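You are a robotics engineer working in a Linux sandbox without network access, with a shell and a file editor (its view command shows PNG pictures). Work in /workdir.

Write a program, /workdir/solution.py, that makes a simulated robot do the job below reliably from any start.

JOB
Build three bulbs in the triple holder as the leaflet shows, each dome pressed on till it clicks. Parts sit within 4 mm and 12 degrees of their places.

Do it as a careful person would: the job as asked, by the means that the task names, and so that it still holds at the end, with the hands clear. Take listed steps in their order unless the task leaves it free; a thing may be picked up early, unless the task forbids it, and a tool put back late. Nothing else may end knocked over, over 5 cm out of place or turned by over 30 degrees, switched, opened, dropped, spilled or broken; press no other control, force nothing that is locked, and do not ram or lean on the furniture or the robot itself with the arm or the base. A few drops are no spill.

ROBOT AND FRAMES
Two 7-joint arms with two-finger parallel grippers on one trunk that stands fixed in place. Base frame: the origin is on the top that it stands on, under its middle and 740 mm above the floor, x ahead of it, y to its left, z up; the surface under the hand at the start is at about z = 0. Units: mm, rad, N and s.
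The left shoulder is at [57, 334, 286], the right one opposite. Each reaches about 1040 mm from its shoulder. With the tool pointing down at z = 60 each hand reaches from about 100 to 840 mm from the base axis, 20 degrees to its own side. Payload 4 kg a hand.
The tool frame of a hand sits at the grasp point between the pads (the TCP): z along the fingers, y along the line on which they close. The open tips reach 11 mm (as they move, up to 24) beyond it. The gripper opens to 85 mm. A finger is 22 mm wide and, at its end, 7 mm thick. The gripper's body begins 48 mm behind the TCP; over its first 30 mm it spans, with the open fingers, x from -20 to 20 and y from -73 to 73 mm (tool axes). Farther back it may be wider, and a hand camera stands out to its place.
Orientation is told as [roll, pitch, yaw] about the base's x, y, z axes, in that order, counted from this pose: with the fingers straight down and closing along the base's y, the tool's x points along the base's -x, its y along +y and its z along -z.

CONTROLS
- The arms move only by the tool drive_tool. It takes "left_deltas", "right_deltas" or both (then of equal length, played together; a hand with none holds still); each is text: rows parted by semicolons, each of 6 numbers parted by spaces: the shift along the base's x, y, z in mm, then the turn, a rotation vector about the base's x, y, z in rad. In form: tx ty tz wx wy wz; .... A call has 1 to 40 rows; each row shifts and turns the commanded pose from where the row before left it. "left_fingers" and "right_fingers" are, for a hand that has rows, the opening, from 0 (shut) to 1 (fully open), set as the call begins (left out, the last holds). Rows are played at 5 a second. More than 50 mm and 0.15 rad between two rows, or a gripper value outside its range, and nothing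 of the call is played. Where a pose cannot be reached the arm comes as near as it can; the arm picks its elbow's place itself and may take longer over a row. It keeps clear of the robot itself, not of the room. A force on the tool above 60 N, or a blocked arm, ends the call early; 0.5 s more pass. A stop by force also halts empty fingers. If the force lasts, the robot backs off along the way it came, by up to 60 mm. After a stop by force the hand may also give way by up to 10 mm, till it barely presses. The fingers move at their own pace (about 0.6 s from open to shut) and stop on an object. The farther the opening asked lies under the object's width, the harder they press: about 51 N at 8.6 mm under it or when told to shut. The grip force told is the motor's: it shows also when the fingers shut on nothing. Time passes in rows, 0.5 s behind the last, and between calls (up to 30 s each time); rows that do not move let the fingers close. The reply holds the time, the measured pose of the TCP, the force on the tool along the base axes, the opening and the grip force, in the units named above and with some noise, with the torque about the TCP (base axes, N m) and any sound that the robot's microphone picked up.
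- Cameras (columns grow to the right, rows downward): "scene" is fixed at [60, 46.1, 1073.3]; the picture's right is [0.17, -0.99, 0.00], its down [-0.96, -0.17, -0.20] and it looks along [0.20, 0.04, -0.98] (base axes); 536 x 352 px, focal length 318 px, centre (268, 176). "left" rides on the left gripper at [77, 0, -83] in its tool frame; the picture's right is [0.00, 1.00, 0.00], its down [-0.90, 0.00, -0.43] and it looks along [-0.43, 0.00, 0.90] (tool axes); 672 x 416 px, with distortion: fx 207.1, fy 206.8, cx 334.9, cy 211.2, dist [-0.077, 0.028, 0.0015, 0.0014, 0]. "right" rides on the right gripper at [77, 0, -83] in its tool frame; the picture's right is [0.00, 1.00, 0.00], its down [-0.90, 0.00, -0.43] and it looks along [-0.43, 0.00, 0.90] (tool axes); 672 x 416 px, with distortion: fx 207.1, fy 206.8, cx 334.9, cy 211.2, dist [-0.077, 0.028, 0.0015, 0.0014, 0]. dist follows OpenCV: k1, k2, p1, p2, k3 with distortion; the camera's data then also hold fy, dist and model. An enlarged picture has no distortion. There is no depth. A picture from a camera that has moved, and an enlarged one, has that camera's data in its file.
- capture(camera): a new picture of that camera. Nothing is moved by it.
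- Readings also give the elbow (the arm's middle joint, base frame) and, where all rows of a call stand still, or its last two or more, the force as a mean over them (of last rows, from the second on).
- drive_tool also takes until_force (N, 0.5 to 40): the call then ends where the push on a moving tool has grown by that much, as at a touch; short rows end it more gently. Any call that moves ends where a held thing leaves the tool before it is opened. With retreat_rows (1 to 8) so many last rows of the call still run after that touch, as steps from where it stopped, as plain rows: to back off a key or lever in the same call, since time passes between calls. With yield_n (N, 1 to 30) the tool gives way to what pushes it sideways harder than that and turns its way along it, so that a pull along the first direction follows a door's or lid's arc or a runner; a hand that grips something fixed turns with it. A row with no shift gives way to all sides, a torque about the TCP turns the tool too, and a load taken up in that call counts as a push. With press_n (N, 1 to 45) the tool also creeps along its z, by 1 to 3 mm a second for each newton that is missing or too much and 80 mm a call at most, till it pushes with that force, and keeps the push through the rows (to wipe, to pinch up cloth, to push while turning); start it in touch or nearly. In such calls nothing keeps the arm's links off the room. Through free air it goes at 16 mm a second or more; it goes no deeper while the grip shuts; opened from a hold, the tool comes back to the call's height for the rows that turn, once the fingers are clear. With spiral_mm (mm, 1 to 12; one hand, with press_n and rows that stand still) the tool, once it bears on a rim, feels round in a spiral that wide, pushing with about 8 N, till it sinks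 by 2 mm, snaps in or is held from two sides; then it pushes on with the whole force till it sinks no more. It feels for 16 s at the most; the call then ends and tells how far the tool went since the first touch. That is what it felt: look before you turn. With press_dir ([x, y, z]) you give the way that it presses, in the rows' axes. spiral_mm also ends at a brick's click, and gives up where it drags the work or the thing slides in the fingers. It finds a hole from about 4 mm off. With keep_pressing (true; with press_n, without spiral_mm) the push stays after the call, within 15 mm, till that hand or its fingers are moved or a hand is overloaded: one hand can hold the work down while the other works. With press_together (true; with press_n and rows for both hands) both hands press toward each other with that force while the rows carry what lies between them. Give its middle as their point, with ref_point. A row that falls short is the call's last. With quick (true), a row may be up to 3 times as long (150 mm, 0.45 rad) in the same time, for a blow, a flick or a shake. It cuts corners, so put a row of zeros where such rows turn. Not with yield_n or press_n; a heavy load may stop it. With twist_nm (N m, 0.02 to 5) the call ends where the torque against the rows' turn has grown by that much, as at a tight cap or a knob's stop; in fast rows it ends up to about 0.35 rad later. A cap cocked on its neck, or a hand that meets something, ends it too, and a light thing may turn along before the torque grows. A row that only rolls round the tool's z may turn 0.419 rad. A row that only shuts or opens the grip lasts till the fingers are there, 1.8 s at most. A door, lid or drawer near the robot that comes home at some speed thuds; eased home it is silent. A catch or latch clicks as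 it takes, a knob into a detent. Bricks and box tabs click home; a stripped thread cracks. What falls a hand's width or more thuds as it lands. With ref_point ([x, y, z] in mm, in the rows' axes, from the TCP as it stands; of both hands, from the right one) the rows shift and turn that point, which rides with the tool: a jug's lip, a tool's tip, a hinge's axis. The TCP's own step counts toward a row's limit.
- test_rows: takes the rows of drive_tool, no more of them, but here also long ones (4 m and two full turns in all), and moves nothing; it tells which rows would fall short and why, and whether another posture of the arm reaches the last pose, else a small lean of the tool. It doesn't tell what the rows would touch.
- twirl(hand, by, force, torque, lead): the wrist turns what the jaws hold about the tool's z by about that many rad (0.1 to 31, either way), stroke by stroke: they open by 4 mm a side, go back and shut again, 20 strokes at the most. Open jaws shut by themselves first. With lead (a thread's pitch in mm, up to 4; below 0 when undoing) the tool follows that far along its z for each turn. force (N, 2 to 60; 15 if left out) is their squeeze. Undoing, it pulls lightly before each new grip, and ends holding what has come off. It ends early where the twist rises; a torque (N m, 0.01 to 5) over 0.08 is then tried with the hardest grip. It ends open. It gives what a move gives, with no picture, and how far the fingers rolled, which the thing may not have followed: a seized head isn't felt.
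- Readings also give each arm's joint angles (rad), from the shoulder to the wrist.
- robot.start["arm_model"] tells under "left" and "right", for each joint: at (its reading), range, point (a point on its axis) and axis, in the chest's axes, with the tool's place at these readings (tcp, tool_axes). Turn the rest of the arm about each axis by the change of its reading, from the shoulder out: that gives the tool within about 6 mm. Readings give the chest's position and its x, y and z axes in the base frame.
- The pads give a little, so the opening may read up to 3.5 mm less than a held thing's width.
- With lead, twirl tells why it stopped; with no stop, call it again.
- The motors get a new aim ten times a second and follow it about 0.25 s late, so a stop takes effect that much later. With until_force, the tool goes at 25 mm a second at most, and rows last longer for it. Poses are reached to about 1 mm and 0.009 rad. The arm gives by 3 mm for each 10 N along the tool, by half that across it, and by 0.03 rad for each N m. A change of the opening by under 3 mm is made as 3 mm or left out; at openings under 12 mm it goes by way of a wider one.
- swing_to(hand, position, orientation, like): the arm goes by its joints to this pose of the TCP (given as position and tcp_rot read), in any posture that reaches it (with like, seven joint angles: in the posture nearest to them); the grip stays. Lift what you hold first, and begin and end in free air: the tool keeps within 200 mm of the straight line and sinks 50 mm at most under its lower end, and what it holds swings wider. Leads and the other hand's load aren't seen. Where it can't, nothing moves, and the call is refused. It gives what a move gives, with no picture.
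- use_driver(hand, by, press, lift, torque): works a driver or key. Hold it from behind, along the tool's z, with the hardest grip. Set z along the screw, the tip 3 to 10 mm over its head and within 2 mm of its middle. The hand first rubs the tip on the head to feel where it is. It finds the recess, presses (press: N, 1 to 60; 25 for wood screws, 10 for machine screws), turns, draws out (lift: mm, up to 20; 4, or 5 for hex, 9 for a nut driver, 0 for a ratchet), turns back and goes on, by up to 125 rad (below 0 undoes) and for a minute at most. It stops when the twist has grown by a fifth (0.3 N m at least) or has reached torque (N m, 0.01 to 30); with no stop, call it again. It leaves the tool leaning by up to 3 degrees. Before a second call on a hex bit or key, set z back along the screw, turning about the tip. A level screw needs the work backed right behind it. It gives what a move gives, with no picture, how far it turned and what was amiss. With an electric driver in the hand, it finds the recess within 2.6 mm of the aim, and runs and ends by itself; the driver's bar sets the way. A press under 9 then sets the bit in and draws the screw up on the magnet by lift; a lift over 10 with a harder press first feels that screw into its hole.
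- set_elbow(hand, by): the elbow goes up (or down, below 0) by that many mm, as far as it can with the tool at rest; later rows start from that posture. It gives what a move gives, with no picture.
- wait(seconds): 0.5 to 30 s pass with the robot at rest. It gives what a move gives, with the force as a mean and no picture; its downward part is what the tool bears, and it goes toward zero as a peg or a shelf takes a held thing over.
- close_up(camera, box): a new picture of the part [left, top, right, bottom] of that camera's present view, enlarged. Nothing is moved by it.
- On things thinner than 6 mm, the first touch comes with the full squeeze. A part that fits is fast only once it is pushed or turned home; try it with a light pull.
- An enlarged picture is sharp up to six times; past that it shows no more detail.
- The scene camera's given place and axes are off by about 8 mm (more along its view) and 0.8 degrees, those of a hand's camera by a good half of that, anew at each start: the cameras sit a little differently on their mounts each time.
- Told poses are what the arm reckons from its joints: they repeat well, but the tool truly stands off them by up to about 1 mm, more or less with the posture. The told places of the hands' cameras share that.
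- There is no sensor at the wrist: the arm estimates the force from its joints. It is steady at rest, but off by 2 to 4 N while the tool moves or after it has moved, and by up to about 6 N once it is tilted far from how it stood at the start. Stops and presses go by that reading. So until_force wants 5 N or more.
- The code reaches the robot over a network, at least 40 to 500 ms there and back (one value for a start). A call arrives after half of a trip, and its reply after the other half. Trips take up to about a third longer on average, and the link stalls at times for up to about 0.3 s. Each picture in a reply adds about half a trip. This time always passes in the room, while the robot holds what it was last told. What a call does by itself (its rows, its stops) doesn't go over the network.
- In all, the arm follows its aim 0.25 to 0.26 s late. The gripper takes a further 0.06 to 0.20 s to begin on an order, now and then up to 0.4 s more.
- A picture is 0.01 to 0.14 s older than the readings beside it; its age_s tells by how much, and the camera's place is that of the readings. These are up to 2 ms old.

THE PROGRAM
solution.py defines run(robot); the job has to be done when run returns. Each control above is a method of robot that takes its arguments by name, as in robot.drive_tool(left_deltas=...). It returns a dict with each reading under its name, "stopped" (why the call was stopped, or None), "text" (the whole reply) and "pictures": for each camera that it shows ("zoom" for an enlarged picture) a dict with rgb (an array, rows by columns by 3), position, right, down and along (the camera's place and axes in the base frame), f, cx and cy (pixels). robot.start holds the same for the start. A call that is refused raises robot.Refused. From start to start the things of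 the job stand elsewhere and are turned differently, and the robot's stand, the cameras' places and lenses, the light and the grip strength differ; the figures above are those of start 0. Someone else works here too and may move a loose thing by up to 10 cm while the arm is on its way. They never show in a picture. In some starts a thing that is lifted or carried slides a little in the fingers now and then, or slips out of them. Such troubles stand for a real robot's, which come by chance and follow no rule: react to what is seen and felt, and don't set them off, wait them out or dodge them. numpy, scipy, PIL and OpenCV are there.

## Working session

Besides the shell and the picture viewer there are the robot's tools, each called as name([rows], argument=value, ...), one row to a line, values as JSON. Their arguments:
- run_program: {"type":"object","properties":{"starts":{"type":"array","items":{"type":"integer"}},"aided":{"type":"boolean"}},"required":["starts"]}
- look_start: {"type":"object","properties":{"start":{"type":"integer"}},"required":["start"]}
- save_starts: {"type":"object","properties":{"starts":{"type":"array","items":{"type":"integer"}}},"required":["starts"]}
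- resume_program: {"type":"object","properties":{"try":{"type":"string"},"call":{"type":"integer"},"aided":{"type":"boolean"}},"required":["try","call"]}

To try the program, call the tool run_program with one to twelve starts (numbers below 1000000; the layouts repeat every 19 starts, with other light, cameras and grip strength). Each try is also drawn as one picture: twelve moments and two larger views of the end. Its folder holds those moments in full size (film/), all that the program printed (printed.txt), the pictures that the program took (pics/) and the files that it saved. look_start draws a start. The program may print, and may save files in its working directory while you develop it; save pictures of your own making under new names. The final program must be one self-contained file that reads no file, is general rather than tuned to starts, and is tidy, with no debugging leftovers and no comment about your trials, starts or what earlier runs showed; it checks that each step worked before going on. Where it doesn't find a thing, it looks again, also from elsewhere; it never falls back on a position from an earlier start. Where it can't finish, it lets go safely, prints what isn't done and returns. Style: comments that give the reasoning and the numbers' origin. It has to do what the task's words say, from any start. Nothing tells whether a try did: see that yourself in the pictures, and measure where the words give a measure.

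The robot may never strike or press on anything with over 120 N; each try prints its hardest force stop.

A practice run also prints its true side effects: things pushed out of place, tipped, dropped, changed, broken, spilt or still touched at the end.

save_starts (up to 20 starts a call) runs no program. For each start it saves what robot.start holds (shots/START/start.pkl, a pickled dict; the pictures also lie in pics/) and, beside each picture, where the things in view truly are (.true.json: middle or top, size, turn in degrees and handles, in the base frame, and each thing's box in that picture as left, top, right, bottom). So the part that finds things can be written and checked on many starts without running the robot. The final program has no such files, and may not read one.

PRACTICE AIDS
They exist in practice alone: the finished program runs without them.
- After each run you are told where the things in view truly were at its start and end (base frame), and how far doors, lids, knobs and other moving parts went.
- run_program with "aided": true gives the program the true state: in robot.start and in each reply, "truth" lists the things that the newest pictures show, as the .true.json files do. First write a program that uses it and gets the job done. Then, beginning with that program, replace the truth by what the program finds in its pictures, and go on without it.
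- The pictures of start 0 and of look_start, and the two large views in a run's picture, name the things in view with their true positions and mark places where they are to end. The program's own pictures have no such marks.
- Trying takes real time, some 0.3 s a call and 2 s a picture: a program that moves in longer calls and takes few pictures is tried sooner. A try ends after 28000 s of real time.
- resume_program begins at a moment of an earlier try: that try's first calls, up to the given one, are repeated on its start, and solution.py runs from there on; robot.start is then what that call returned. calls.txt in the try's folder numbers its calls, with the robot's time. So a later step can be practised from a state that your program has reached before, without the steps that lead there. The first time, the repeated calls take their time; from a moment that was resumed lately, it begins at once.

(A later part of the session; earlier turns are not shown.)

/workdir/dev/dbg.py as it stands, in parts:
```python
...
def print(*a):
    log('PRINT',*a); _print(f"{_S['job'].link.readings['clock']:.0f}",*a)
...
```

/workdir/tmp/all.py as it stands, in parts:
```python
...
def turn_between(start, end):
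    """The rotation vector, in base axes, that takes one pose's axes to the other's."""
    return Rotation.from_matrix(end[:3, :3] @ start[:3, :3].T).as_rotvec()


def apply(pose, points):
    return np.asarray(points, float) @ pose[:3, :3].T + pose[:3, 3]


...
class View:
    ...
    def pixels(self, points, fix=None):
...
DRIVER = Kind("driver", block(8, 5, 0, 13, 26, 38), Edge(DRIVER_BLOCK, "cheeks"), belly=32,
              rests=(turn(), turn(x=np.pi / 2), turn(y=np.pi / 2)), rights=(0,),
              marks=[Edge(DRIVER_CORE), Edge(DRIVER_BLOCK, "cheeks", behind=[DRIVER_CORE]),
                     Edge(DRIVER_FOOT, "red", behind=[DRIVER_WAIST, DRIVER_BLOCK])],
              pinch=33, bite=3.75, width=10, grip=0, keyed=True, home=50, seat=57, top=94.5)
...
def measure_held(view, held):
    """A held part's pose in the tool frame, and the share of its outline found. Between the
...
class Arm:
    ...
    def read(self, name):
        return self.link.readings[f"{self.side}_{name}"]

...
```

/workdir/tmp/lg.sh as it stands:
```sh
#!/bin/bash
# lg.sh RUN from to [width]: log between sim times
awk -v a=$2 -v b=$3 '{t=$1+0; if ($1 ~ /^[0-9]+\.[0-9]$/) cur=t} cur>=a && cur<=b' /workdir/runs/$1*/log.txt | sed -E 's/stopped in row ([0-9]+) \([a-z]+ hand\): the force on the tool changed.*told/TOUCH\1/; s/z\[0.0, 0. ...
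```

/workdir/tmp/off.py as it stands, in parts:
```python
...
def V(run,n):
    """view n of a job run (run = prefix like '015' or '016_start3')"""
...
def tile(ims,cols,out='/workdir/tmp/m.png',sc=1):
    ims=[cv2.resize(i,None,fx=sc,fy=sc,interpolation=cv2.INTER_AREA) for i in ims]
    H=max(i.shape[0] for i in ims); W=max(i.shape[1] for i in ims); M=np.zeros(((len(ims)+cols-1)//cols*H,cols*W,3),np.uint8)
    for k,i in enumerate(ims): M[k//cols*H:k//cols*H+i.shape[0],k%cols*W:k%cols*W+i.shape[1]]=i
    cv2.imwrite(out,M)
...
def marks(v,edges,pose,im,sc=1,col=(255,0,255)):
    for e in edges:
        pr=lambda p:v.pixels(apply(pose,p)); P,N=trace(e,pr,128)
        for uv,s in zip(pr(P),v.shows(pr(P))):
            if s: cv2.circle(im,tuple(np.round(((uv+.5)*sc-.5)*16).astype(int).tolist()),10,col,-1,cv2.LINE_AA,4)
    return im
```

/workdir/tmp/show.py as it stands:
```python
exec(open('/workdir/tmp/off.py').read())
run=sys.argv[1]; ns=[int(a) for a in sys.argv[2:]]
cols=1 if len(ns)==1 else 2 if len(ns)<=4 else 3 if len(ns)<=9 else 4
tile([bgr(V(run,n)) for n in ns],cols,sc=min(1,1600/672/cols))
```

View /workdir/tmp/m.png

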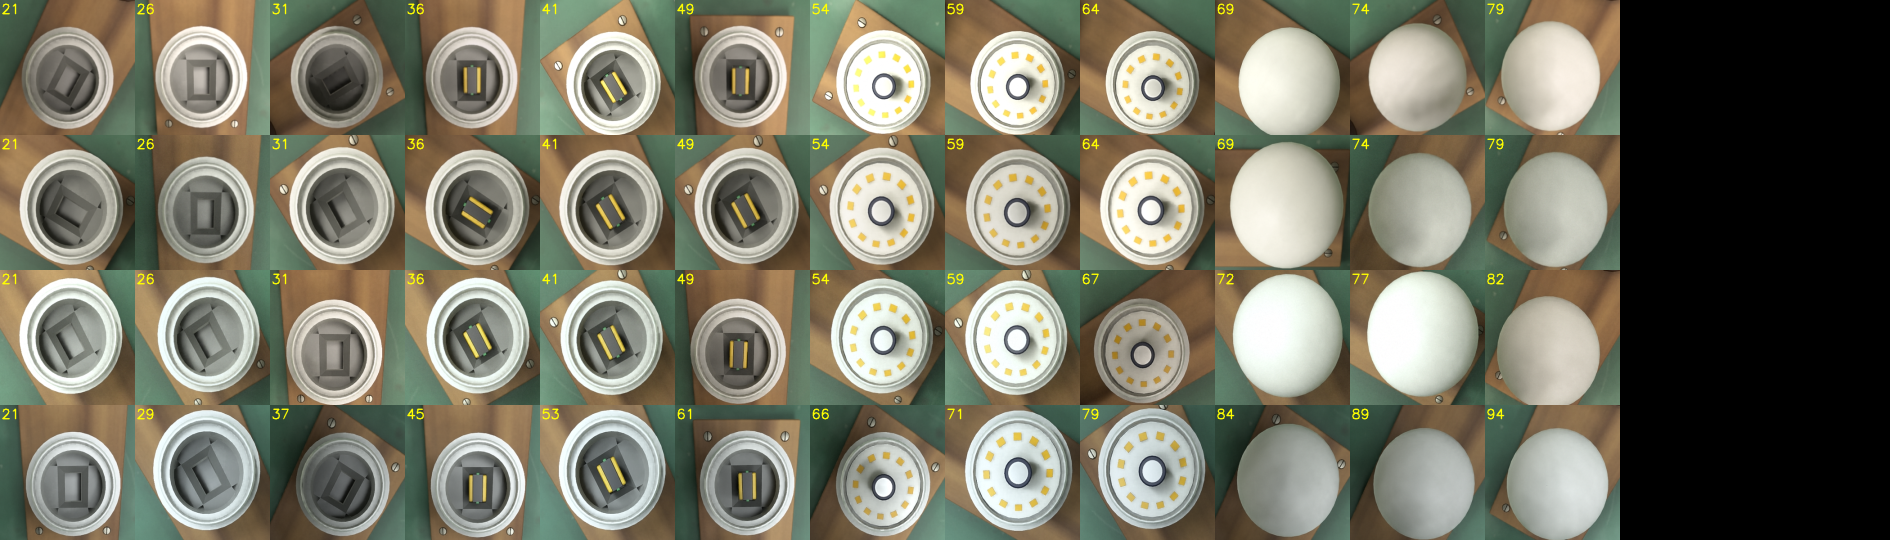

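run_program(starts=[20,26,28,29,30,31,32,33,35,37])

```text
start 20: the program ran to its end; ended at 699 s after 497 calls; force stops 0; side effects: none; picture: runs/023_start20/film.png
truly, at the start (base frame, mm): bulb housing middle [400.0, 0.0, 35.0], turned -109.0 degrees; lamp driver middle [501.0, -496.0, 19.0], turned -33.0 degrees; diode plate middle [391.0, -251.0, 8.0], turned 105.0 degrees; bulb housing middle [52.0, 132.0, 35.0], turned 32.0 degrees; lamp driver middle [345.0, -398.0, 19.0], turned 173.0 degrees; diode plate middle [395.0, -336.0, 8.0], turned 154.0 degrees; bulb housing middle [165.0, -236.0, 35.0], turned -46.0 degrees; lamp driver middle [334.0, -546.0, 19.0], turned 46.0 degrees; diode plate middle [131.0, -651.0, 8.0], turned 38.0 degrees; bulb dome middle [426.0, -106.0, 16.0], turned 19.0 degrees; bulb dome middle [202.0, -118.0, 16.0], turned 94.0 degrees; bulb dome middle [489.0, 57.0, 16.0], turned -147.0 degrees; leaflet middle [611.0, -236.0, 133.0], turned -96.0 degrees; housing board middle [260.0, 70.0, 11.0], turned -90.0 degrees; driver board block middle [250.0, -500.0, 9.0], turned -90.0 degrees
truly, at the end (base frame, mm): bulb housing middle [300.0, -225.0, 59.0], turned -90.0 degrees; diode plate middle [300.0, -135.0, 98.0], turned 133.0 degrees; bulb housing middle [300.0, -135.0, 59.0], turned -91.0 degrees; bulb housing middle [300.0, -315.0, 59.0], turned -91.0 degrees; bulb dome middle [300.0, -225.0, 104.0], turned 19.0 degrees; bulb dome middle [300.0, -315.0, 104.0], turned -27.0 degrees; bulb dome middle [300.0, -135.0, 104.0], turned 156.0 degrees; driver board block middle [250.0, -500.0, 9.0], turned -90.0 degrees
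693 All three bulbs are built.
filled [4, 4, 4] views 83 calls 333 cpu 36 wall 685

start 26: the program ran to its end; ended at 684 s after 452 calls; force stops 0; side effects: none; picture: runs/023_start26/film.png
truly, at the start (base frame, mm): bulb housing middle [352.0, 222.0, 35.0], turned 172.0 degrees; lamp driver middle [390.0, -178.0, 19.0], turned 48.0 degrees; diode plate middle [161.0, -212.0, 8.0], turned -27.0 degrees; bulb housing middle [425.0, -116.0, 35.0], turned 94.0 degrees; lamp driver middle [155.0, -92.0, 19.0], turned -45.0 degrees; diode plate middle [359.0, -340.0, 8.0], turned 0.0 degrees; bulb housing middle [159.0, -22.0, 35.0], turned -126.0 degrees; lamp driver middle [311.0, -426.0, 19.0], turned -110.0 degrees; diode plate middle [435.0, -310.0, 8.0], turned 2.0 degrees; bulb dome middle [388.0, 391.0, 16.0], turned -104.0 degrees; bulb dome middle [171.0, 101.0, 16.0], turned -132.0 degrees; bulb dome middle [346.0, 65.0, 16.0], turned -176.0 degrees; leaflet middle [627.0, -51.0, 133.0], turned -89.0 degrees; housing board middle [260.0, 170.0, 11.0], turned -90.0 degrees
truly, at the end (base frame, mm): bulb housing middle [300.0, -35.0, 59.0], turned 89.0 degrees; bulb housing middle [300.0, -215.0, 59.0], turned 90.0 degrees; bulb housing middle [300.0, -125.0, 59.0], turned 89.0 degrees; bulb dome middle [300.0, -35.0, 104.0], turned -164.0 degrees; bulb dome middle [300.0, -125.0, 104.0], turned -162.0 degrees; bulb dome middle [300.0, -215.0, 104.0], turned 124.0 degrees; driver board block middle [250.0, -400.0, 9.0], turned -90.0 degrees
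671 All three bulbs are built.
filled [4, 4, 4] views 77 calls 301 cpu 29 wall 652

start 28: the program ran to its end; ended at 845 s after 601 calls; force stops 0; side effects: none; picture: runs/023_start28/film.png
truly, at the start (base frame, mm): bulb housing middle [237.0, -101.0, 35.0], turned 102.0 degrees; lamp driver middle [320.0, -354.0, 19.0], turned 143.0 degrees; diode plate middle [408.0, -460.0, 8.0], turned -122.0 degrees; bulb housing middle [378.0, -57.0, 35.0], turned 127.0 degrees; lamp driver middle [670.0, -245.0, 19.0], turned -144.0 degrees; diode plate middle [662.0, -100.0, 8.0], turned 66.0 degrees; bulb housing middle [333.0, 57.0, 35.0], turned -73.0 degrees; lamp driver middle [572.0, -134.0, 19.0], turned -77.0 degrees; diode plate middle [533.0, -522.0, 8.0], turned 105.0 degrees; bulb dome middle [310.0, -268.0, 16.0], turned 175.0 degrees; bulb dome middle [236.0, 94.0, 16.0], turned -118.0 degrees; bulb dome middle [119.0, 163.0, 16.0], turned -28.0 degrees; leaflet middle [492.0, 154.0, 133.0], turned -39.0 degrees; driver board block middle [495.0, -354.0, 9.0], turned -45.0 degrees
truly, at the end (base frame, mm): bulb housing middle [336.0, -124.0, 59.0], turned 135.0 degrees; lamp driver middle [389.0, 0.0, 19.0], turned -60.0 degrees; diode plate middle [408.0, -460.0, 8.0], turned -122.0 degrees; bulb housing middle [294.0, -168.0, 19.0], turned -123.0 degrees; lamp driver middle [272.0, -60.0, 69.0], turned -43.0 degrees; diode plate middle [662.0, -100.0, 8.0], turned 66.0 degrees; bulb housing middle [272.0, -60.0, 59.0], turned -43.0 degrees; lamp driver middle [337.0, -124.0, 69.0], turned 135.0 degrees; diode plate middle [533.0, -522.0, 8.0], turned 105.0 degrees; bulb dome middle [310.0, -268.0, 16.0], turned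 175.0 degrees; bulb dome middle [236.0, 94.0, 16.0], turned -118.0 degrees; bulb dome middle [119.0, 163.0, 16.0], turned -28.0 degrees; leaflet middle [492.0, 154.0, 133.0], turned -39.0 degrees
304 Trying again: a driver is not in its place.
342 Trying again: the seat does not show.
369 Trying again: a driver is not in its place.
391 Trying again: the seat does not show.
418 Trying again: a driver is not in its place.
430 Trying again: a driver is not where it was.
472 Trying again: the fingers did not get a driver.
589 Trying again: the seat does not show.
620 Trying again: a driver is not in its place.
692 Trying again: the seat does not show.
720 Trying again: a driver is not in its place.
744 Trying again: the seat does not show.
777 Trying again: a driver is not in its place.
810 Trying again: the seat does not show.
838 Stopped: a driver is not in its place. Not fitted: 1 of the drivers, 3 of the diode plates, 3 of the domes.
filled [1, 2, 2] views 106 calls 377 cpu 61 wall 862

start 29: the program ran to its end; ended at 785 s after 438 calls; force stops 0; side effects: none; picture: runs/023_start29/film.png
truly, at the start (base frame, mm): bulb housing middle [82.0, 194.0, 35.0], turned 109.0 degrees; lamp driver middle [483.0, -365.0, 19.0], turned 2.0 degrees; diode plate middle [202.0, -134.0, 8.0], turned -142.0 degrees; bulb housing middle [346.0, 157.0, 35.0], turned 96.0 degrees; lamp driver middle [208.0, -485.0, 19.0], turned -18.0 degrees; diode plate middle [379.0, -453.0, 8.0], turned 53.0 degrees; bulb housing middle [233.0, 36.0, 35.0], turned -179.0 degrees; lamp driver middle [375.0, -295.0, 19.0], turned 60.0 degrees; diode plate middle [415.0, -204.0, 8.0], turned 152.0 degrees; bulb dome middle [509.0, 173.0, 16.0], turned 56.0 degrees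; bulb dome middle [445.0, -2.0, 16.0], turned 179.0 degrees; bulb dome middle [362.0, 444.0, 16.0], turned -6.0 degrees; leaflet middle [603.0, -150.0, 133.0], turned -90.0 degrees; housing board middle [260.0, 220.0, 11.0], turned -90.0 degrees
truly, at the end (base frame, mm): lamp driver middle [483.0, -365.0, 19.0], turned 2.0 degrees; diode plate middle [202.0, -134.0, 8.0], turned -142.0 degrees; bulb housing middle [300.0, -75.0, 59.0], turned 90.0 degrees; lamp driver middle [208.0, -485.0, 19.0], turned -18.0 degrees; diode plate middle [379.0, -453.0, 8.0], turned 53.0 degrees; bulb housing middle [300.0, -165.0, 59.0], turned -90.0 degrees; lamp driver middle [375.0, -295.0, 19.0], turned 60.0 degrees; diode plate middle [415.0, -204.0, 8.0], turned 152.0 degrees; bulb dome middle [509.0, 173.0, 16.0], turned 56.0 degrees; bulb dome middle [445.0, -2.0, 16.0], turned 179.0 degrees; bulb dome middle [362.0, 444.0, 16.0], turned -6.0 degrees; driver board block middle [250.0, -350.0, 9.0], turned -90.0 degrees
263 Trying again: a housing is not where it was.
303 Trying again: the part slipped from the fingers.
321 Trying again: the right arm was stopped: stopped in row 3 (left hand): the held thing left the tool; the commanded pose is now the measured one.
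390 Trying again: no housing was found.
400 Trying again: a housing is not in its place.
458 Trying again: no housing was found.
467 Trying again: a housing is not in its place.
545 Trying again: no housing was found.
556 Trying again: a housing is not in its place.
610 Trying again: no housing was found.
625 Trying again: a housing is not in its place.
696 Trying again: no housing was found.
709 Trying again: a housing is not in its place.
767 Trying again: no housing was found.
779 Stopped: a housing is not in its place. Not fitted: 1 of the housings, 3 of the drivers, 3 of the diode plates, 3 of the domes.
filled [1, 1, 0] views 99 calls 228 cpu 36 wall 659

start 30: the program ran to its end; ended at 690 s after 484 calls; force stops 0; side effects: none; picture: runs/023_start30/film.png
truly, at the start (base frame, mm): bulb housing middle [461.0, 68.0, 35.0], turned 45.0 degrees; lamp driver middle [132.0, -217.0, 19.0], turned 21.0 degrees; diode plate middle [233.0, -109.0, 8.0], turned 174.0 degrees; bulb housing middle [96.0, 108.0, 35.0], turned 42.0 degrees; diode plate middle [416.0, -230.0, 8.0], turned -16.0 degrees; bulb housing middle [197.0, -30.0, 35.0], turned -25.0 degrees; diode plate middle [448.0, -101.0, 8.0], turned -95.0 degrees; bulb dome middle [355.0, 405.0, 16.0], turned 0.0 degrees; bulb dome middle [245.0, 524.0, 16.0], turned 157.0 degrees; bulb dome middle [533.0, 353.0, 16.0], turned -177.0 degrees; leaflet middle [623.0, 17.0, 133.0], turned -89.0 degrees; housing board middle [260.0, 320.0, 11.0], turned -90.0 degrees; driver board block middle [250.0, -250.0, 9.0], turned -90.0 degrees
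truly, at the end (base frame, mm): bulb housing middle [300.0, 25.0, 59.0], turned 91.0 degrees; bulb housing middle [300.0, 115.0, 59.0], turned -92.0 degrees; bulb housing middle [300.0, -65.0, 59.0], turned -88.0 degrees; bulb dome middle [300.0, 25.0, 104.0], turned -60.0 degrees; bulb dome middle [300.0, 115.0, 104.0], turned 58.0 degrees; bulb dome middle [300.0, -65.0, 104.0], turned 154.0 degrees; driver board block middle [250.0, -250.0, 9.0], turned -90.0 degrees
678 All three bulbs are built.
filled [4, 4, 4] views 80 calls 324 cpu 33 wall 651

start 31: the program ran to its end; ended at 667 s after 450 calls; force stops 0; side effects: none; picture: runs/023_start31/film.png
truly, at the start (base frame, mm): bulb housing middle [175.0, -48.0, 35.0], turned -160.0 degrees; lamp driver middle [220.0, -286.0, 19.0], turned 141.0 degrees; diode plate middle [431.0, -377.0, 8.0], turned -2.0 degrees; bulb housing middle [311.0, 193.0, 35.0], turned 71.0 degrees; lamp driver middle [367.0, -404.0, 19.0], turned -23.0 degrees; diode plate middle [96.0, -167.0, 8.0], turned 38.0 degrees; bulb housing middle [404.0, -228.0, 35.0], turned 6.0 degrees; lamp driver middle [454.0, -469.0, 19.0], turned 142.0 degrees; diode plate middle [331.0, -546.0, 8.0], turned 124.0 degrees; bulb dome middle [400.0, -125.0, 16.0], turned 4.0 degrees; bulb dome middle [509.0, 61.0, 16.0], turned 96.0 degrees; bulb dome middle [515.0, 216.0, 16.0], turned 55.0 degrees; leaflet middle [587.0, -282.0, 133.0], turned -88.0 degrees; housing board middle [275.0, 140.0, 11.0], turned -69.0 degrees; driver board block middle [250.0, -450.0, 9.0], turned -90.0 degrees
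truly, at the end (base frame, mm): bulb housing middle [300.0, -175.0, 59.0], turned 90.0 degrees; bulb housing middle [300.0, -85.0, 59.0], turned 87.0 degrees; diode plate middle [301.0, -85.0, 98.0], turned 68.0 degrees; bulb housing middle [300.0, -265.0, 59.0], turned 90.0 degrees; bulb dome middle [300.0, -265.0, 104.0], turned 35.0 degrees; bulb dome middle [300.0, -175.0, 104.0], turned 66.0 degrees; bulb dome middle [300.0, -85.0, 104.0], turned -5.0 degrees; driver board block middle [250.0, -450.0, 9.0], turned -90.0 degrees
656 All three bulbs are built.
filled [4, 4, 4] views 77 calls 299 cpu 29 wall 648

start 32: the program ran to its end; ended at 999 s after 634 calls; force stops 0; side effects: none; picture: runs/023_start32/film.png
truly, at the start (base frame, mm): bulb housing middle [454.0, 59.0, 35.0], turned -58.0 degrees; lamp driver middle [377.0, -226.0, 19.0], turned -164.0 degrees; diode plate middle [393.0, -145.0, 8.0], turned -159.0 degrees; bulb housing middle [160.0, -19.0, 35.0], turned 135.0 degrees; lamp driver middle [377.0, -285.0, 19.0], turned 157.0 degrees; diode plate middle [366.0, -531.0, 8.0], turned -52.0 degrees; bulb housing middle [175.0, 214.0, 35.0], turned -25.0 degrees; lamp driver middle [373.0, -464.0, 19.0], turned 143.0 degrees; diode plate middle [179.0, -383.0, 8.0], turned -101.0 degrees; bulb dome middle [139.0, -175.0, 16.0], turned -163.0 degrees; bulb dome middle [567.0, 119.0, 16.0], turned 75.0 degrees; bulb dome middle [348.0, 150.0, 16.0], turned 173.0 degrees; leaflet middle [577.0, -224.0, 133.0], turned -85.0 degrees; housing board middle [260.0, 120.0, 11.0], turned -90.0 degrees; driver board block middle [250.0, -450.0, 9.0], turned -90.0 degrees
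truly, at the end (base frame, mm): bulb housing middle [300.0, -175.0, 59.0], turned -91.0 degrees; bulb housing middle [300.0, -264.0, 59.0], turned 88.0 degrees; bulb housing middle [300.0, -85.0, 59.0], turned -92.0 degrees; bulb dome middle [300.0, -264.0, 104.0], turned -159.0 degrees; bulb dome middle [300.0, -175.0, 104.0], turned 75.0 degrees; bulb dome middle [300.0, -85.0, 104.0], turned 139.0 degrees; driver board block middle [250.0, -450.0, 9.0], turned -90.0 degrees
768 Trying again: the diode plate does not go in.
786 Trying again: a diode plate is not in its place.
992 All three bulbs are built.
filled [4, 4, 4] views 110 calls 416 cpu 43 wall 900

start 33: the program ran to its end; ended at 789 s after 500 calls; force stops 0; side effects: none; picture: runs/023_start33/film.png
truly, at the start (base frame, mm): bulb housing middle [70.0, 99.0, 35.0], turned 46.0 degrees; lamp driver middle [188.0, -351.0, 19.0], turned -140.0 degrees; diode plate middle [395.0, -304.0, 8.0], turned -15.0 degrees; bulb housing middle [181.0, -129.0, 35.0], turned 149.0 degrees; lamp driver middle [356.0, -452.0, 19.0], turned -46.0 degrees; diode plate middle [397.0, -186.0, 8.0], turned -93.0 degrees; bulb housing middle [411.0, -105.0, 35.0], turned -148.0 degrees; lamp driver middle [349.0, -510.0, 19.0], turned 76.0 degrees; diode plate middle [360.0, -394.0, 8.0], turned 78.0 degrees; bulb dome middle [377.0, 178.0, 16.0], turned 46.0 degrees; bulb dome middle [432.0, -15.0, 16.0], turned -160.0 degrees; bulb dome middle [105.0, -26.0, 16.0], turned 175.0 degrees; leaflet middle [616.0, -174.0, 133.0], turned -93.0 degrees; housing board middle [260.0, 120.0, 11.0], turned -90.0 degrees; driver board block middle [250.0, -450.0, 9.0], turned -90.0 degrees
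truly, at the end (base frame, mm): bulb housing middle [300.0, -85.0, 59.0], turned -90.0 degrees; bulb housing middle [300.0, -264.0, 59.0], turned -92.0 degrees; bulb housing middle [300.0, -175.0, 59.0], turned -90.0 degrees; bulb dome middle [300.0, -85.0, 104.0], turned 19.0 degrees; bulb dome middle [300.0, -175.0, 104.0], turned -159.0 degrees; bulb dome middle [300.0, -264.0, 104.0], turned 175.0 degrees; driver board block middle [250.0, -450.0, 9.0], turned -90.0 degrees
780 All three bulbs are built.
filled [4, 4, 4] views 80 calls 340 cpu 32 wall 732

start 35: the program ran to its end; ended at 939 s after 587 calls; force stops 0; side effects: none; picture: runs/023_start35/film.png
truly, at the start (base frame, mm): bulb housing middle [174.0, 264.0, 35.0], turned 69.0 degrees; lamp driver middle [89.0, -603.0, 19.0], turned 39.0 degrees; diode plate middle [270.0, -552.0, 8.0], turned -164.0 degrees; bulb housing middle [324.0, -35.0, 35.0], turned -17.0 degrees; lamp driver middle [272.0, -453.0, 19.0], turned 44.0 degrees; diode plate middle [328.0, -477.0, 8.0], turned -171.0 degrees; bulb housing middle [22.0, -152.0, 35.0], turned -121.0 degrees; lamp driver middle [350.0, -331.0, 19.0], turned 41.0 degrees; diode plate middle [380.0, -645.0, 8.0], turned -5.0 degrees; bulb dome middle [383.0, 59.0, 16.0], turned 153.0 degrees; bulb dome middle [282.0, 292.0, 16.0], turned 146.0 degrees; bulb dome middle [304.0, 192.0, 16.0], turned 86.0 degrees; leaflet middle [573.0, -227.0, 133.0], turned -90.0 degrees; housing board middle [210.0, 70.0, 11.0], turned -90.0 degrees
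truly, at the end (base frame, mm): bulb housing middle [250.0, -135.0, 59.0], turned 90.0 degrees; bulb housing middle [250.0, -225.0, 59.0], turned -89.0 degrees; bulb housing middle [250.0, -315.0, 59.0], turned -90.0 degrees; bulb dome middle [250.0, -315.0, 104.0], turned 124.0 degrees; bulb dome middle [250.0, -135.0, 104.0], turned 85.0 degrees; bulb dome middle [250.0, -225.0, 104.0], turned 60.0 degrees; driver board block middle [200.0, -500.0, 9.0], turned -90.0 degrees
195 Trying again: a housing has moved.
227 Trying again: a housing has moved.
930 All three bulbs are built.
filled [4, 4, 4] views 97 calls 392 cpu 48 wall 855

start 37: the program ran to its end; ended at 677 s after 502 calls; force stops 0; side effects: none; picture: runs/023_start37/film.png
truly, at the start (base frame, mm): bulb housing middle [384.0, 224.0, 35.0], turned 95.0 degrees; lamp driver middle [389.0, -311.0, 19.0], turned -102.0 degrees; diode plate middle [94.0, -153.0, 8.0], turned -90.0 degrees; bulb housing middle [204.0, 365.0, 35.0], turned -11.0 degrees; lamp driver middle [347.0, -447.0, 19.0], turned 58.0 degrees; diode plate middle [329.0, -393.0, 8.0], turned 48.0 degrees; bulb housing middle [112.0, 77.0, 35.0], turned -19.0 degrees; lamp driver middle [270.0, -303.0, 19.0], turned -29.0 degrees; diode plate middle [171.0, -584.0, 8.0], turned 27.0 degrees; bulb dome middle [384.0, -53.0, 16.0], turned -148.0 degrees; bulb dome middle [368.0, 95.0, 16.0], turned -162.0 degrees; bulb dome middle [87.0, -73.0, 16.0], turned -151.0 degrees; leaflet middle [570.0, -101.0, 133.0], turned -88.0 degrees; housing board middle [210.0, 170.0, 11.0], turned -90.0 degrees
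truly, at the end (base frame, mm): bulb housing middle [250.0, -125.0, 59.0], turned 92.0 degrees; bulb housing middle [250.0, -35.0, 59.0], turned -90.0 degrees; diode plate middle [250.0, -36.0, 98.0], turned 109.0 degrees; bulb housing middle [250.0, -215.0, 59.0], turned -92.0 degrees; bulb dome middle [250.0, -125.0, 104.0], turned -148.0 degrees; bulb dome middle [250.0, -35.0, 104.0], turned 171.0 degrees; bulb dome middle [250.0, -215.0, 104.0], turned -117.0 degrees; driver board block middle [200.0, -400.0, 9.0], turned -90.0 degrees
474 Trying again: the part slipped from the fingers.
478 Trying again: a diode plate is not in its place.
666 All three bulbs are built.
filled [4, 4, 4] views 86 calls 332 cpu 33 wall 677
```

```bash
cd /workdir; FULL=1 python tmp/sum.py 023_start28 023_start29 | cut -c1-330
```

```text
023_start28 
 123 ho r held[0.1, -0.6, 68.4] s0.95 dz+0.1 ok 
 153 ho r held[-0.8, -0.4, 68.4] s0.88 dz-0.3 ok 
 191 ho l held[0.1, 0.1, 68.2] s0.92 dz-0.0 ok 
 229 dr r held[-0.1, 0.1, 53.2] s0.77 dz-1.1 ok 
 266 dr r held[2.8, 0.4, 45.6] s0.63 dz+3.1 NOTHOME(V41) SETTLE THUD [a driver is not in its place.] RECOVER SEARCH 
 333 dr r held[2.0, -0.6, 50.2] s0.64 [the seat does not show.] RECOVER SET_DOWN NOTHOME(V52) SETTLE [a driver is not in its place.] RECOVER 
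 379 dr r held[5.3, 0.4, 43.2] s0.76 [the seat does not show.] RECOVER SET_DOWN NOTHOME(V59) SETTLE [a driver is not in its place.] RECOVER [a driver is not where it was.] RECOVER 
 466 dr LYING0.00 r l52 [the fingers did not get a driver.] RECOVER 
 502 dr LYING0.00 l l-15 SET_DOWN 
 530 dr LYING0.00 l l-22 SET_DOWN 
 577 dr r held[0.8, -0.9, 53.7] s0.60 [the seat does not show.] RECOVER SET_DOWN NOTHOME(V79) SETTLE [a driver is not in its place.] RECOVER 
 643 dr l held[0.4, -0.6, 54.5] s0.73 dz+0.8 ok 
 679 dr r held[6.5, 0.0, 40.7] s0.74 [the seat does not show.] RECOVER SET_DOWN NOTHOME(V91) SETTLE [a driver is not in its place.] RECOVER 
 731 dr r held[0.8, 0.2, 54.5] s0.76 [the seat does not show.] RECOVER SET_DOWN NOTHOME(V98) SETTLE [a driver is not in its place.] RECOVER 
 798 dr l held[-0.1, -0.4, 55.1] s0.83 [the seat does not show.] RECOVER SET_DOWN NOTHOME(V105) SETTLE [Stopped: a driver is not in its place. Not fitted: 1 of the drivers, 3 of the diode plates, 3 of the domes.]
023_start29 
 174 ho l held[-0.1, 0.3, 68.8] s0.85 dz+0.0 ok 
 213 ho l held[-0.2, 0.5, 68.4] s0.90 dz-0.1 ok [a housing is not where it was.] RECOVER 
 295 ho LYING0.28 l l-45 [the part slipped from the fingers.] RECOVER THUD [the right arm was stopped: stopped in row 3 (left hand): the held thing left the tool; the commanded pose is now the measured one.] RECOVER SEARCH [no housing was found.] RECOVER NOTHOME(V44) [a housing is not in its place.] RECOVER SEARCH [no housing wa
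```

View /workdir/tmp/m.png

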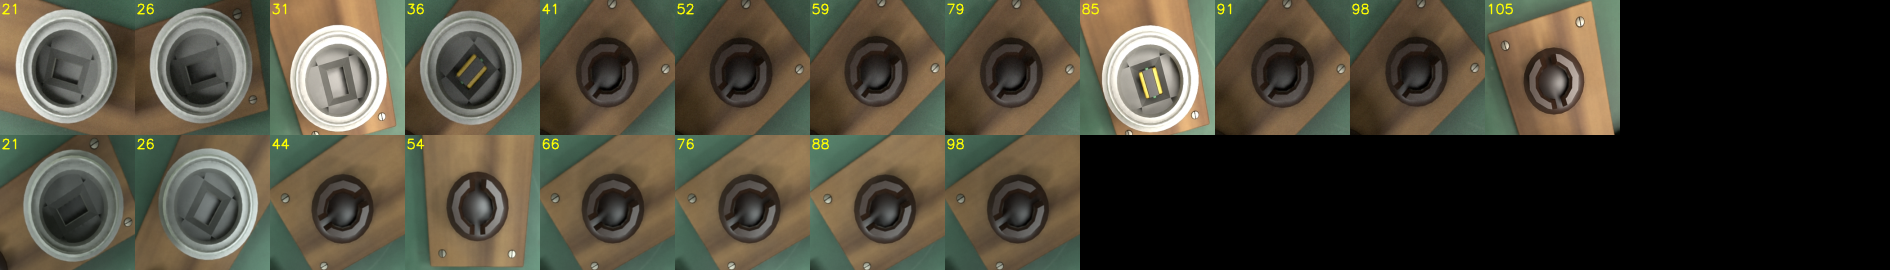

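```bash
cd /workdir && tmp/lg.sh 023_start28 264 305 150 | grep -v '^   *<' | head -60; grep -n 'measure_held.*driver' runs/023_start28/log.txt | cut -c1-110; cat tmp/t12.py
```

```text
  264.0   . drive r 3 {'fingers': 0.27} [603.2, -207.4, 131.5] F [0.8, 0.0, -1.0] g 22.8 q3 0.379 ez 591   
  266.9   . drive r 10  [668.2, -245.2, 93.6] F [-0.8, -0.3, -0.3] g 22.8 q3 0.073 ez 543   
  266.9   take <driver [ 668.9 -245.1   32. ] yaw 36 zz 1.00 s0.84 t1.48 o1> Pick(right h36 l0 w10.0)
  266.9     V39 right f 1233
  269.5     . drive r 8 {'until_force': 12} [669.6, -245.4, 52.8] F [-1.2, 0.2, -1.4] g 22.8 q3 0.089 ez 524   
  271.0     . drive r 3 {'fingers': 0.0} [669.6, -245.5, 53.2] F [-1.1, 0.2, -1.2] g 10.0 q3 0.089 ez 524   
  272.2     . drive r 3  [669.6, -245.4, 78.7] F [-1.6, -0.1, -1.3] g 10.0 q3 0.091 ez 535   
  272.2   -> (right, 0)
  272.2 insert right 0
  273.8   . drive r 3  [669.7, -246.0, 169.7] F [-0.9, 0.3, -1.8] g 10.0 q3 0.089 ez 565   
  276.9   . drive r 12  [361.3, -148.6, 170.0] F [0.4, 0.4, -0.9] g 10.0 q3 0.44 ez 688   
  277.7   . drive r 1  [361.5, -149.8, 161.4] F [-1.2, 0.4, -1.3] g 10.0 q3 0.433 ez 686   
  277.7   V40 right f 427
  277.7   measure_held V40 <driver [-0.8  0.2 21.2] yaw -0 zz -1.00 s1.00 t0.00 o1>
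  277.7     -> (P[ 2.82  0.37 45.62]h-0.2z[0.034, -0.007, -0.999], 0.63)
  277.7   find_seat V40 right 0 arr(416, 672)
  277.7     -> P[ 398.84 -187.32    0.  ]h135.1
  279.5   . drive r 2  [395.1, -183.9, 161.2] F [-1.0, -0.5, -0.1] g 10.0 q3 0.456 ez 683   
  279.5   lower right P[ 395.8 -184.2  102.5]h-45.1z[0.029, -0.019, -0.999] 94.50
  280.5     . drive r 2  [395.9, -184.0, 151.0] F [-1.5, -0.7, -2.0] g 10.0 q3 0.449 ez 681   
  281.4     . drive r 1  [395.9, -183.9, 146.6] F [-0.4, 0.1, 0.1] g 10.0 q3 0.443 ez 679   
  282.3     . drive r 1  [395.7, -184.7, 142.5] F [-0.1, -0.4, 1.5] g 10.0 q3 0.442 ez 678   
  285.7     . drive r 14 {'until_force': 10} [397.0, -184.6, 105.6] F [-1.1, -3.5, 9.9] g 10.0 q3 0.403 ez 664   
  285.7     -> True
  289.2   . drive r 3 {'fingers': 0.16} [396.7, -184.7, 105.7] F [-1.1, -1.0, 0.9] g 10.8 q3 0.401 ez 664   
  291.1   . drive r 6  [396.0, -184.3, 142.7] F [-0.6, -0.2, -1.4] g 11.2 q3 0.438 ez 678   
  291.1 finish driver
  291.1   face [399.245, -187.608, 94.5] 255 (right, left) 0
  293.4     . drive r 7  [322.2, -188.5, 171.9] F [0.5, -0.7, -1.1] g 11.2 q3 0.255 ez 700   
  293.4     -> right
  293.4   V41 right f 598
  293.4   is_home V41 driver P[ 399.14 -187.76    0.  ]h135.1
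  293.4     -> False
  293.4   settle right 0 driver
  293.4     touch right 0 88.00
  295.2       . drive r 3 {'fingers': 0.0} [322.5, -188.1, 171.7] F [0.0, 0.0, -0.7] g 10.0 q3 0.255 ez 700  thud 
  296.6       . drive r 3  [399.2, -187.5, 147.6] F [-0.3, -1.3, 0.6] g 10.0 q3 0.257 ez 679   
  297.7       . drive r 2  [398.6, -187.5, 136.0] F [-0.4, -0.4, 0.1] g 10.0 q3 0.253 ez 676   
  298.5       . drive r 1  [399.3, -187.5, 132.0] F [0.4, -0.9, 0.2] g 10.0 q3 0.25 ez 675   
  299.4       . drive r 1  [398.8, -188.0, 128.5] F [0.3, -0.7, -0.6] g 10.0 q3 0.244 ez 674   
  301.9       . drive r 9 {'until_force': 7} [398.8, -188.0, 106.9] F [-1.7, -1.4, -1.0] g 10.0 q3 0.232 ez 666   
  301.9       -> 82.40
  303.5     . drive r 5  [399.4, -188.3, 147.9] F [-0.7, -0.5, -0.8] g 10.0 q3 0.251 ez 680   
  303.5     -> False
  303.5   !! a driver is not in its place
  303.5 PRINT Trying again: a driver is not in its place.
  303.5 recover
313:  243.2   measure_held V35 <driver [ 0.5 -0.  21.2] yaw -180 zz -1.00 s1.00 t0.00 o1>
366:  277.7   measure_held V40 <driver [-0.8  0.2 21.2] yaw -0 zz -1.00 s1.00 t0.00 o1>
487:  341.9   measure_held V50 <driver [ 1.3 -0.1 22.2] yaw -180 zz -1.00 s1.00 t0.00 o1>
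576:  391.3   measure_held V57 <driver [-0.9  0.2 22.6] yaw 0 zz -1.00 s1.00 t0.00 o1>
829:  589.0   measure_held V77 <driver [ 0.5 -0.1 21.7] yaw 180 zz -1.00 s1.00 t0.00 o1>
920:  652.0   measure_held V84 <driver [-0.4  0.1 22.5] yaw -180 zz -1.00 s1.00 t0.00 o1>
976:  692.5   measure_held V89 <driver [-0.2 -0.  21.5] yaw 180 zz -1.00 s1.00 t0.00 o1>
1061:  744.3   measure_held V96 <driver [ 0.5  0.  22.5] yaw 0 zz -1.00 s1.00 t0.00 o1>
1148:  809.5   measure_held V103 <driver [ 0.   0.  23.1] yaw 180 zz -1.00 s1.00 t0.00 o1>
__name__='x'
exec(open('/workdir/tmp/t9.py').read())
for kind in ('diode','driver','housing','dome'):
    for run,n in held_views(kind):
        if len(sys.argv)>1 and run<sys.argv[1]: continue
        v=V(run,n); h=v.arm.held; t=time.time(); p,s=measure_held(v,h); d=p[:3,3]-h.pose[:3,3]
        print(kind,run,n,d,'tilt',turn_between(h.pose,p)[1].round(3),round(s,2),round(time.time()-t,1))
```

```bash
cd /workdir && cat tmp/t9.py; cat > tmp/t14.py <<'E'
exec(open('/workdir/tmp/off.py').read())
run=sys.argv[1]; ims=[]
for n in map(int,sys.argv[2:]):
    v=V(run,n); h=v.arm.held; p,s=measure_held(v,h)
    c=v.pixels(apply(v.tool@h.pose,[0,0,h.kind.pinch*0.7])).astype(int); sc=3 if h.kind is DRIVER else 2; w=210//sc
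    big=cv2.resize(v.picture['rgb'][...,::-1],None,fx=sc,fy=sc,interpolation=cv2.INTER_CUBIC); big=np.clip(255*(big/255)**0.6,0,255).astype(np.uint8)
    v.robot=v.fingers
    a=marks(v,h.kind.marks,v.tool@p,marks(v,h.kind.marks,v.tool@h.pose,big.copy(),sc),sc,(0,255,255))
    for im in (big,a): ims.append(im[max(c[1]-w,0)*sc:(c[1]+w)*sc,(c[0]-w)*sc:(c[0]+w)*sc])
    print(n,(p-h.pose)[:3,3],turn_between(h.pose,p).round(3),s)
tile(ims[::2]+ims[1::2],len(ims)//2)
E
python tmp/t14.py 023_start28 35 40 57 89
```

```text
exec(open('/workdir/tmp/off.py').read())
import re
def held_views(kind):
    out=[]
    for R in sorted(glob.glob('/workdir/runs/01[78]*')+glob.glob('/workdir/runs/0[2-9]*')):
        if not os.path.exists(R+'/log.txt'): continue
        for l in open(R+'/log.txt'):
            m=re.search(r'measure_held V(\d+) <'+kind,l)
            if m: out.append((os.path.basename(R),int(m[1])))
    return out
def free(v,held,spread=(3,1,3,0.002),start=(0,0,0,0)):
    pinch = shift(*apply(held.pose, [0, 0, held.kind.pinch]))
    moved=lambda x: shift(*x[:3]) @ pinch @ turn(y=x[3]) @ np.linalg.inv(pinch) @ held.pose
    squeeze = np.diag([1, v.arm.gap / DOME.width if held.kind is DOME else 1, 1, 1])
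    x,s=fit([v], held.kind.marks, lambda x: (v.tool @ squeeze @ moved(x), None), start, spread, (3,2,1,0.6,0.6))
    return x,s,v.tool@squeeze@moved(x)
if __name__=='__main__':
  for kind in sys.argv[1:]:
    ims=[]
    for run,n in held_views(kind):
        v=V(run,n); h=v.arm.held
        x,s,W=free(v,h); x2,s2,_=free(v,h,(1,1,.1,.002)); x3,s3,_=free(v,h,(3,1,3,.1))
        print(run,n,v.arm.side[0],round(v.picture['f']),'free',x[:3],round(s,2),'| tight',x2[:2],round(s2,2),'| tilt',x3,round(s3,2))
        sc=6 if kind=='driver' else 3.5
        im=cv2.resize(v.picture['rgb'],None,fx=sc,fy=sc,interpolation=cv2.INTER_CUBIC)[...,::-1].copy(); marks(v,h.kind.marks,W,im,sc)
        c=(v.pixels(apply(W,[0,0,h.kind.body[:,2].mean()]))*sc).astype(int); im=cv2.copyMakeBorder(im,300,300,300,300,0)
        ims.append(im[c[1]+300-200:c[1]+300+200,c[0]+300-(150 if kind=='driver' else 230):c[0]+300+(150 if kind=='driver' else 230)])
    tile(ims[:15],5 if kind=='driver' else 4,sc=1 if kind=='driver' else .85,out=f'/workdir/tmp/m_{kind[:3]}.png')
35 [-0.47  0.17 -0.01] [-0.  0.  0.] 0.7722772277227723
40 [ 3.65 -0.01 -7.58] [ 0.   -0.03  0.  ] 0.6326530612244898
57 [  6.27  -0.02 -11.42] [ 0.   -0.05 -0.  ] 0.76
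89 [  6.77   0.11 -12.79] [-0.   -0.05 -0.  ] 0.7373737373737373
```

View /workdir/tmp/m.png

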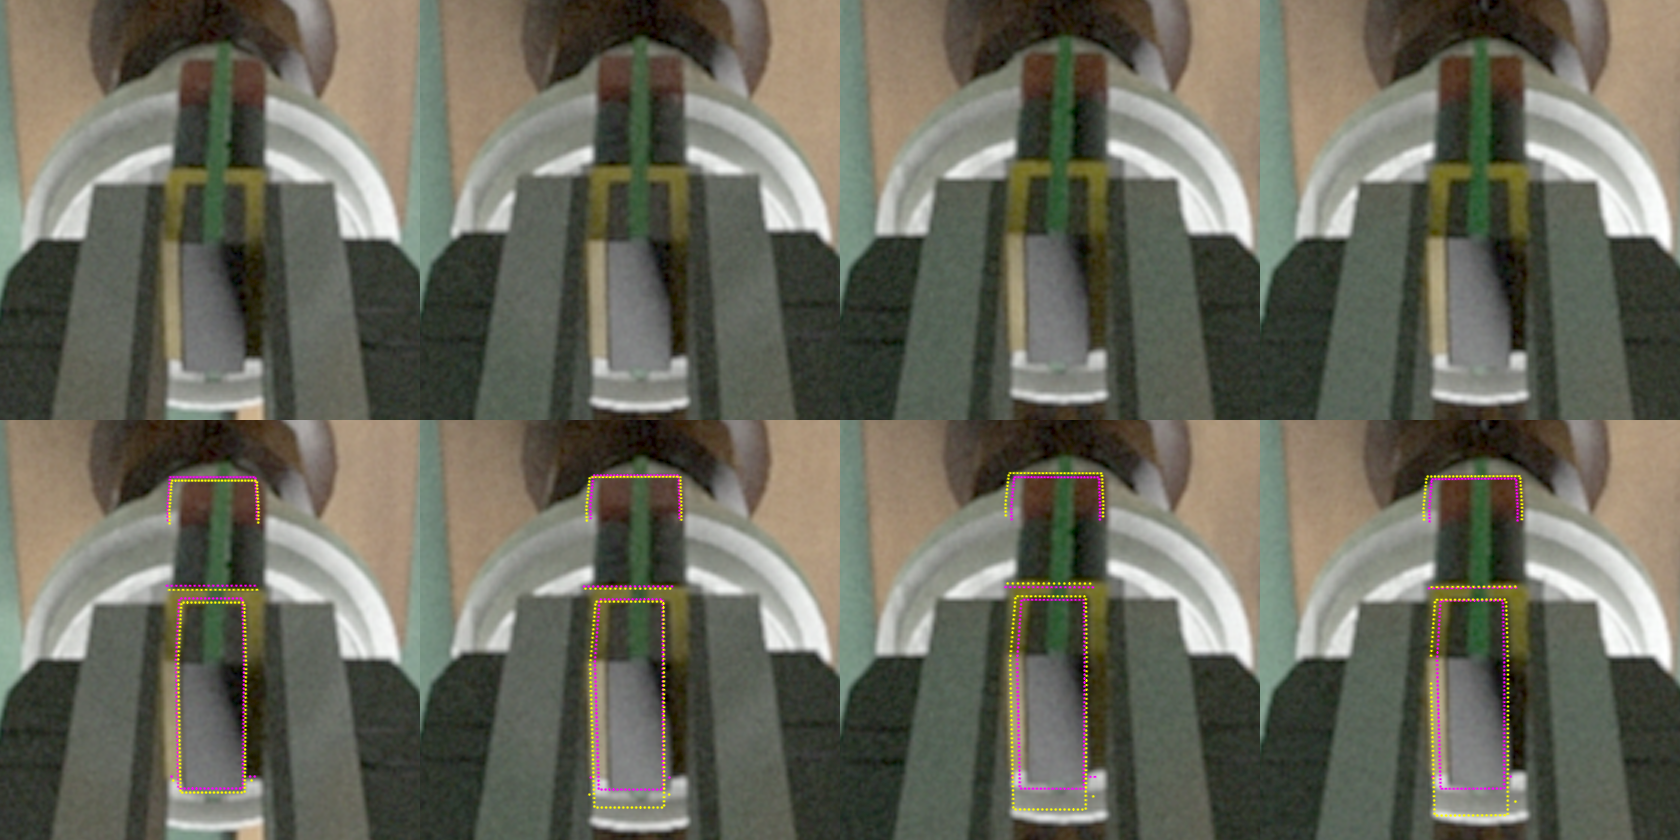

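```bash
cd /workdir && tmp/lg.sh 023_start29 285 345 190 | grep -v '^   *<[^h]' | head -70; python tmp/show.py 023_start29 30 32 33 34
```

```text
  286.1   . drive r 9  [280.4, -548.6, 409.5] F [-2.3, 0.2, -0.7] g 85.2 q3 0.424 ez 707   
  290.7   . drive l 12  [278.1, 287.8, 250.5] F [1.3, 2.2, -0.1] g 66.8 q3 -0.202 ez 700   
  293.9   . drive l 10  [78.4, 197.9, 89.4] F [1.7, 1.0, 0.1] g 66.8 q3 -0.503 ez 600   
  295.9   . drive l 2  [54.3, 206.4, 64.3] F [3.1, 0.2, 0.4] g 66.8 q3 -0.482 ez 577   
  295.9   take <housing [ 19.6 220.7  26.6] yaw -22 zz 0.28 s0.69 t1.24 o0> Pick(left h-22 l-45 w54.2)
  295.9     V32 left f 854
  299.1     . drive l 8 {'until_force': 12} [29.5, 216.7, 36.5] F [3.6, 0.1, -0.2] g 66.8 q3 -0.454 ez 542   
  301.1     . drive l 3 {'fingers': 0.0} [29.3, 216.9, 36.4] F [3.5, 0.1, -0.3] g 52.8 q3 -0.454 ez 542   
  303.2     . drive l 3  [27.6, 218.6, 65.8] F [-1.1, -0.4, 12.4] g 38.7 q3 -0.501 ez 573   
  303.2     !! the part slipped from the fingers
  303.2   !! the part slipped from the fingers
  303.2 PRINT Trying again: the part slipped from the fingers.
  303.2 recover
  305.1   . drive l 5  [55.7, 206.3, 89.3] F [2.3, -0.3, -1.5] g 38.4 q3 -0.517 ez 602   
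  306.2   . drive l 1  [54.3, 207.7, 93.6] F [1.1, 0.9, -1.9] g 38.4 q3 -0.518 ez 603   
  307.9   . set_e l 1 {'by': 19.34} [54.2, 208.1, 93.6] F [2.0, -0.5, -0.5] g 38.0 q3 -0.267 ez 617   
  307.9   face [27.6, 218.6, 0.0] 300 (left, right)
  310.8     . drive l 6  [197.9, 207.1, 199.7] F [2.5, -0.2, -1.2] g 38.0 q3 -0.049 ez 691   
  313.4     . drive l 8  [303.3, 369.1, 304.7] F [2.4, -3.0, -0.4] g 38.0 q3 0.239 ez 706   
  316.3     . drive l 9  [215.5, 598.4, 410.0] F [1.3, -1.8, -2.7] g 38.0 q3 0.74 ez 706   
  319.6     . drive r 9  [423.8, -320.3, 344.8] F [-0.9, -0.5, -0.2] g 85.2 q3 0.037 ez 703   
  321.3     . drive r 10  [427.0, -237.6, 327.5] F [-1.4, -0.9, 0.1] g 85.2 q3 -0.07 ez 701 stopped in row 3 (left hand): the held thing left the tool; the commanded pose is now the measured
  321.3     !! the right arm was stopped: stopped in row 3 (left hand): the held thing left the tool; the commanded pose is now the measured one
  321.3   !! the right arm was stopped: stopped in row 3 (left hand): the held thing left the tool; the commanded pose is now the measured one
  321.3 PRINT Trying again: the right arm was stopped: stopped in row 3 (left hand): the held thing left the tool; the commanded pose is now the measured one.
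  321.3 recover
  321.3   face [427.0, -237.6, 0.0] 300 (right, left)
  323.7     . drive r 4  [349.4, -237.3, 216.8] F [0.1, -0.3, 0.5] g 85.2 q3 -0.082 ez 704   
  323.7     -> right
  323.7   V33 right f 207
  323.7   note_parts (V33)
  323.7     -> None 
  323.7 next_pair housing
  323.7   search housing
  323.7     face [560.0, -350.0, 0.0] 360.00 (right)
  327.3       . drive r 7  [455.4, -337.1, 247.6] F [-2.0, -0.4, 0.1] g 85.2 q3 0.136 ez 691   
  330.4       . drive r 7  [558.1, -434.2, 277.3] F [-0.3, -1.2, 0.8] g 85.2 q3 0.337 ez 653   
  330.4       -> right
  330.4     V34 right f 207
  330.4     note_parts (V34)
  330.4       -> None 
  330.4     face [320.0, -600.0, 0.0] 360.00 (right)
  334.6       . drive r 9  [281.5, -533.1, 277.3] F [0.3, -0.2, 0.6] g 85.2 q3 0.419 ez 706   
  334.6       -> right
  334.6     V35 right f 207
  334.6     note_parts (V35)
  334.6       -> None 
  334.6     face [320.0, -330.0, 0.0] 360.00 (right)
  339.3       . drive r 9  [244.1, -330.4, 276.8] F [-0.1, -1.6, -1.0] g 85.2 q3 0.028 ez 691   
  339.3       -> right
  339.3     V36 right f 207
  339.3     note_parts (V36)
  339.3       -> None 
  339.3     face [100.0, -200.0, 0.0] 360.00 (right)
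  343.5       . drive r 10  [33.1, -161.7, 276.4] F [-0.3, -1.3, 0.3] g 85.2 q3 -0.735 ez 614   
```

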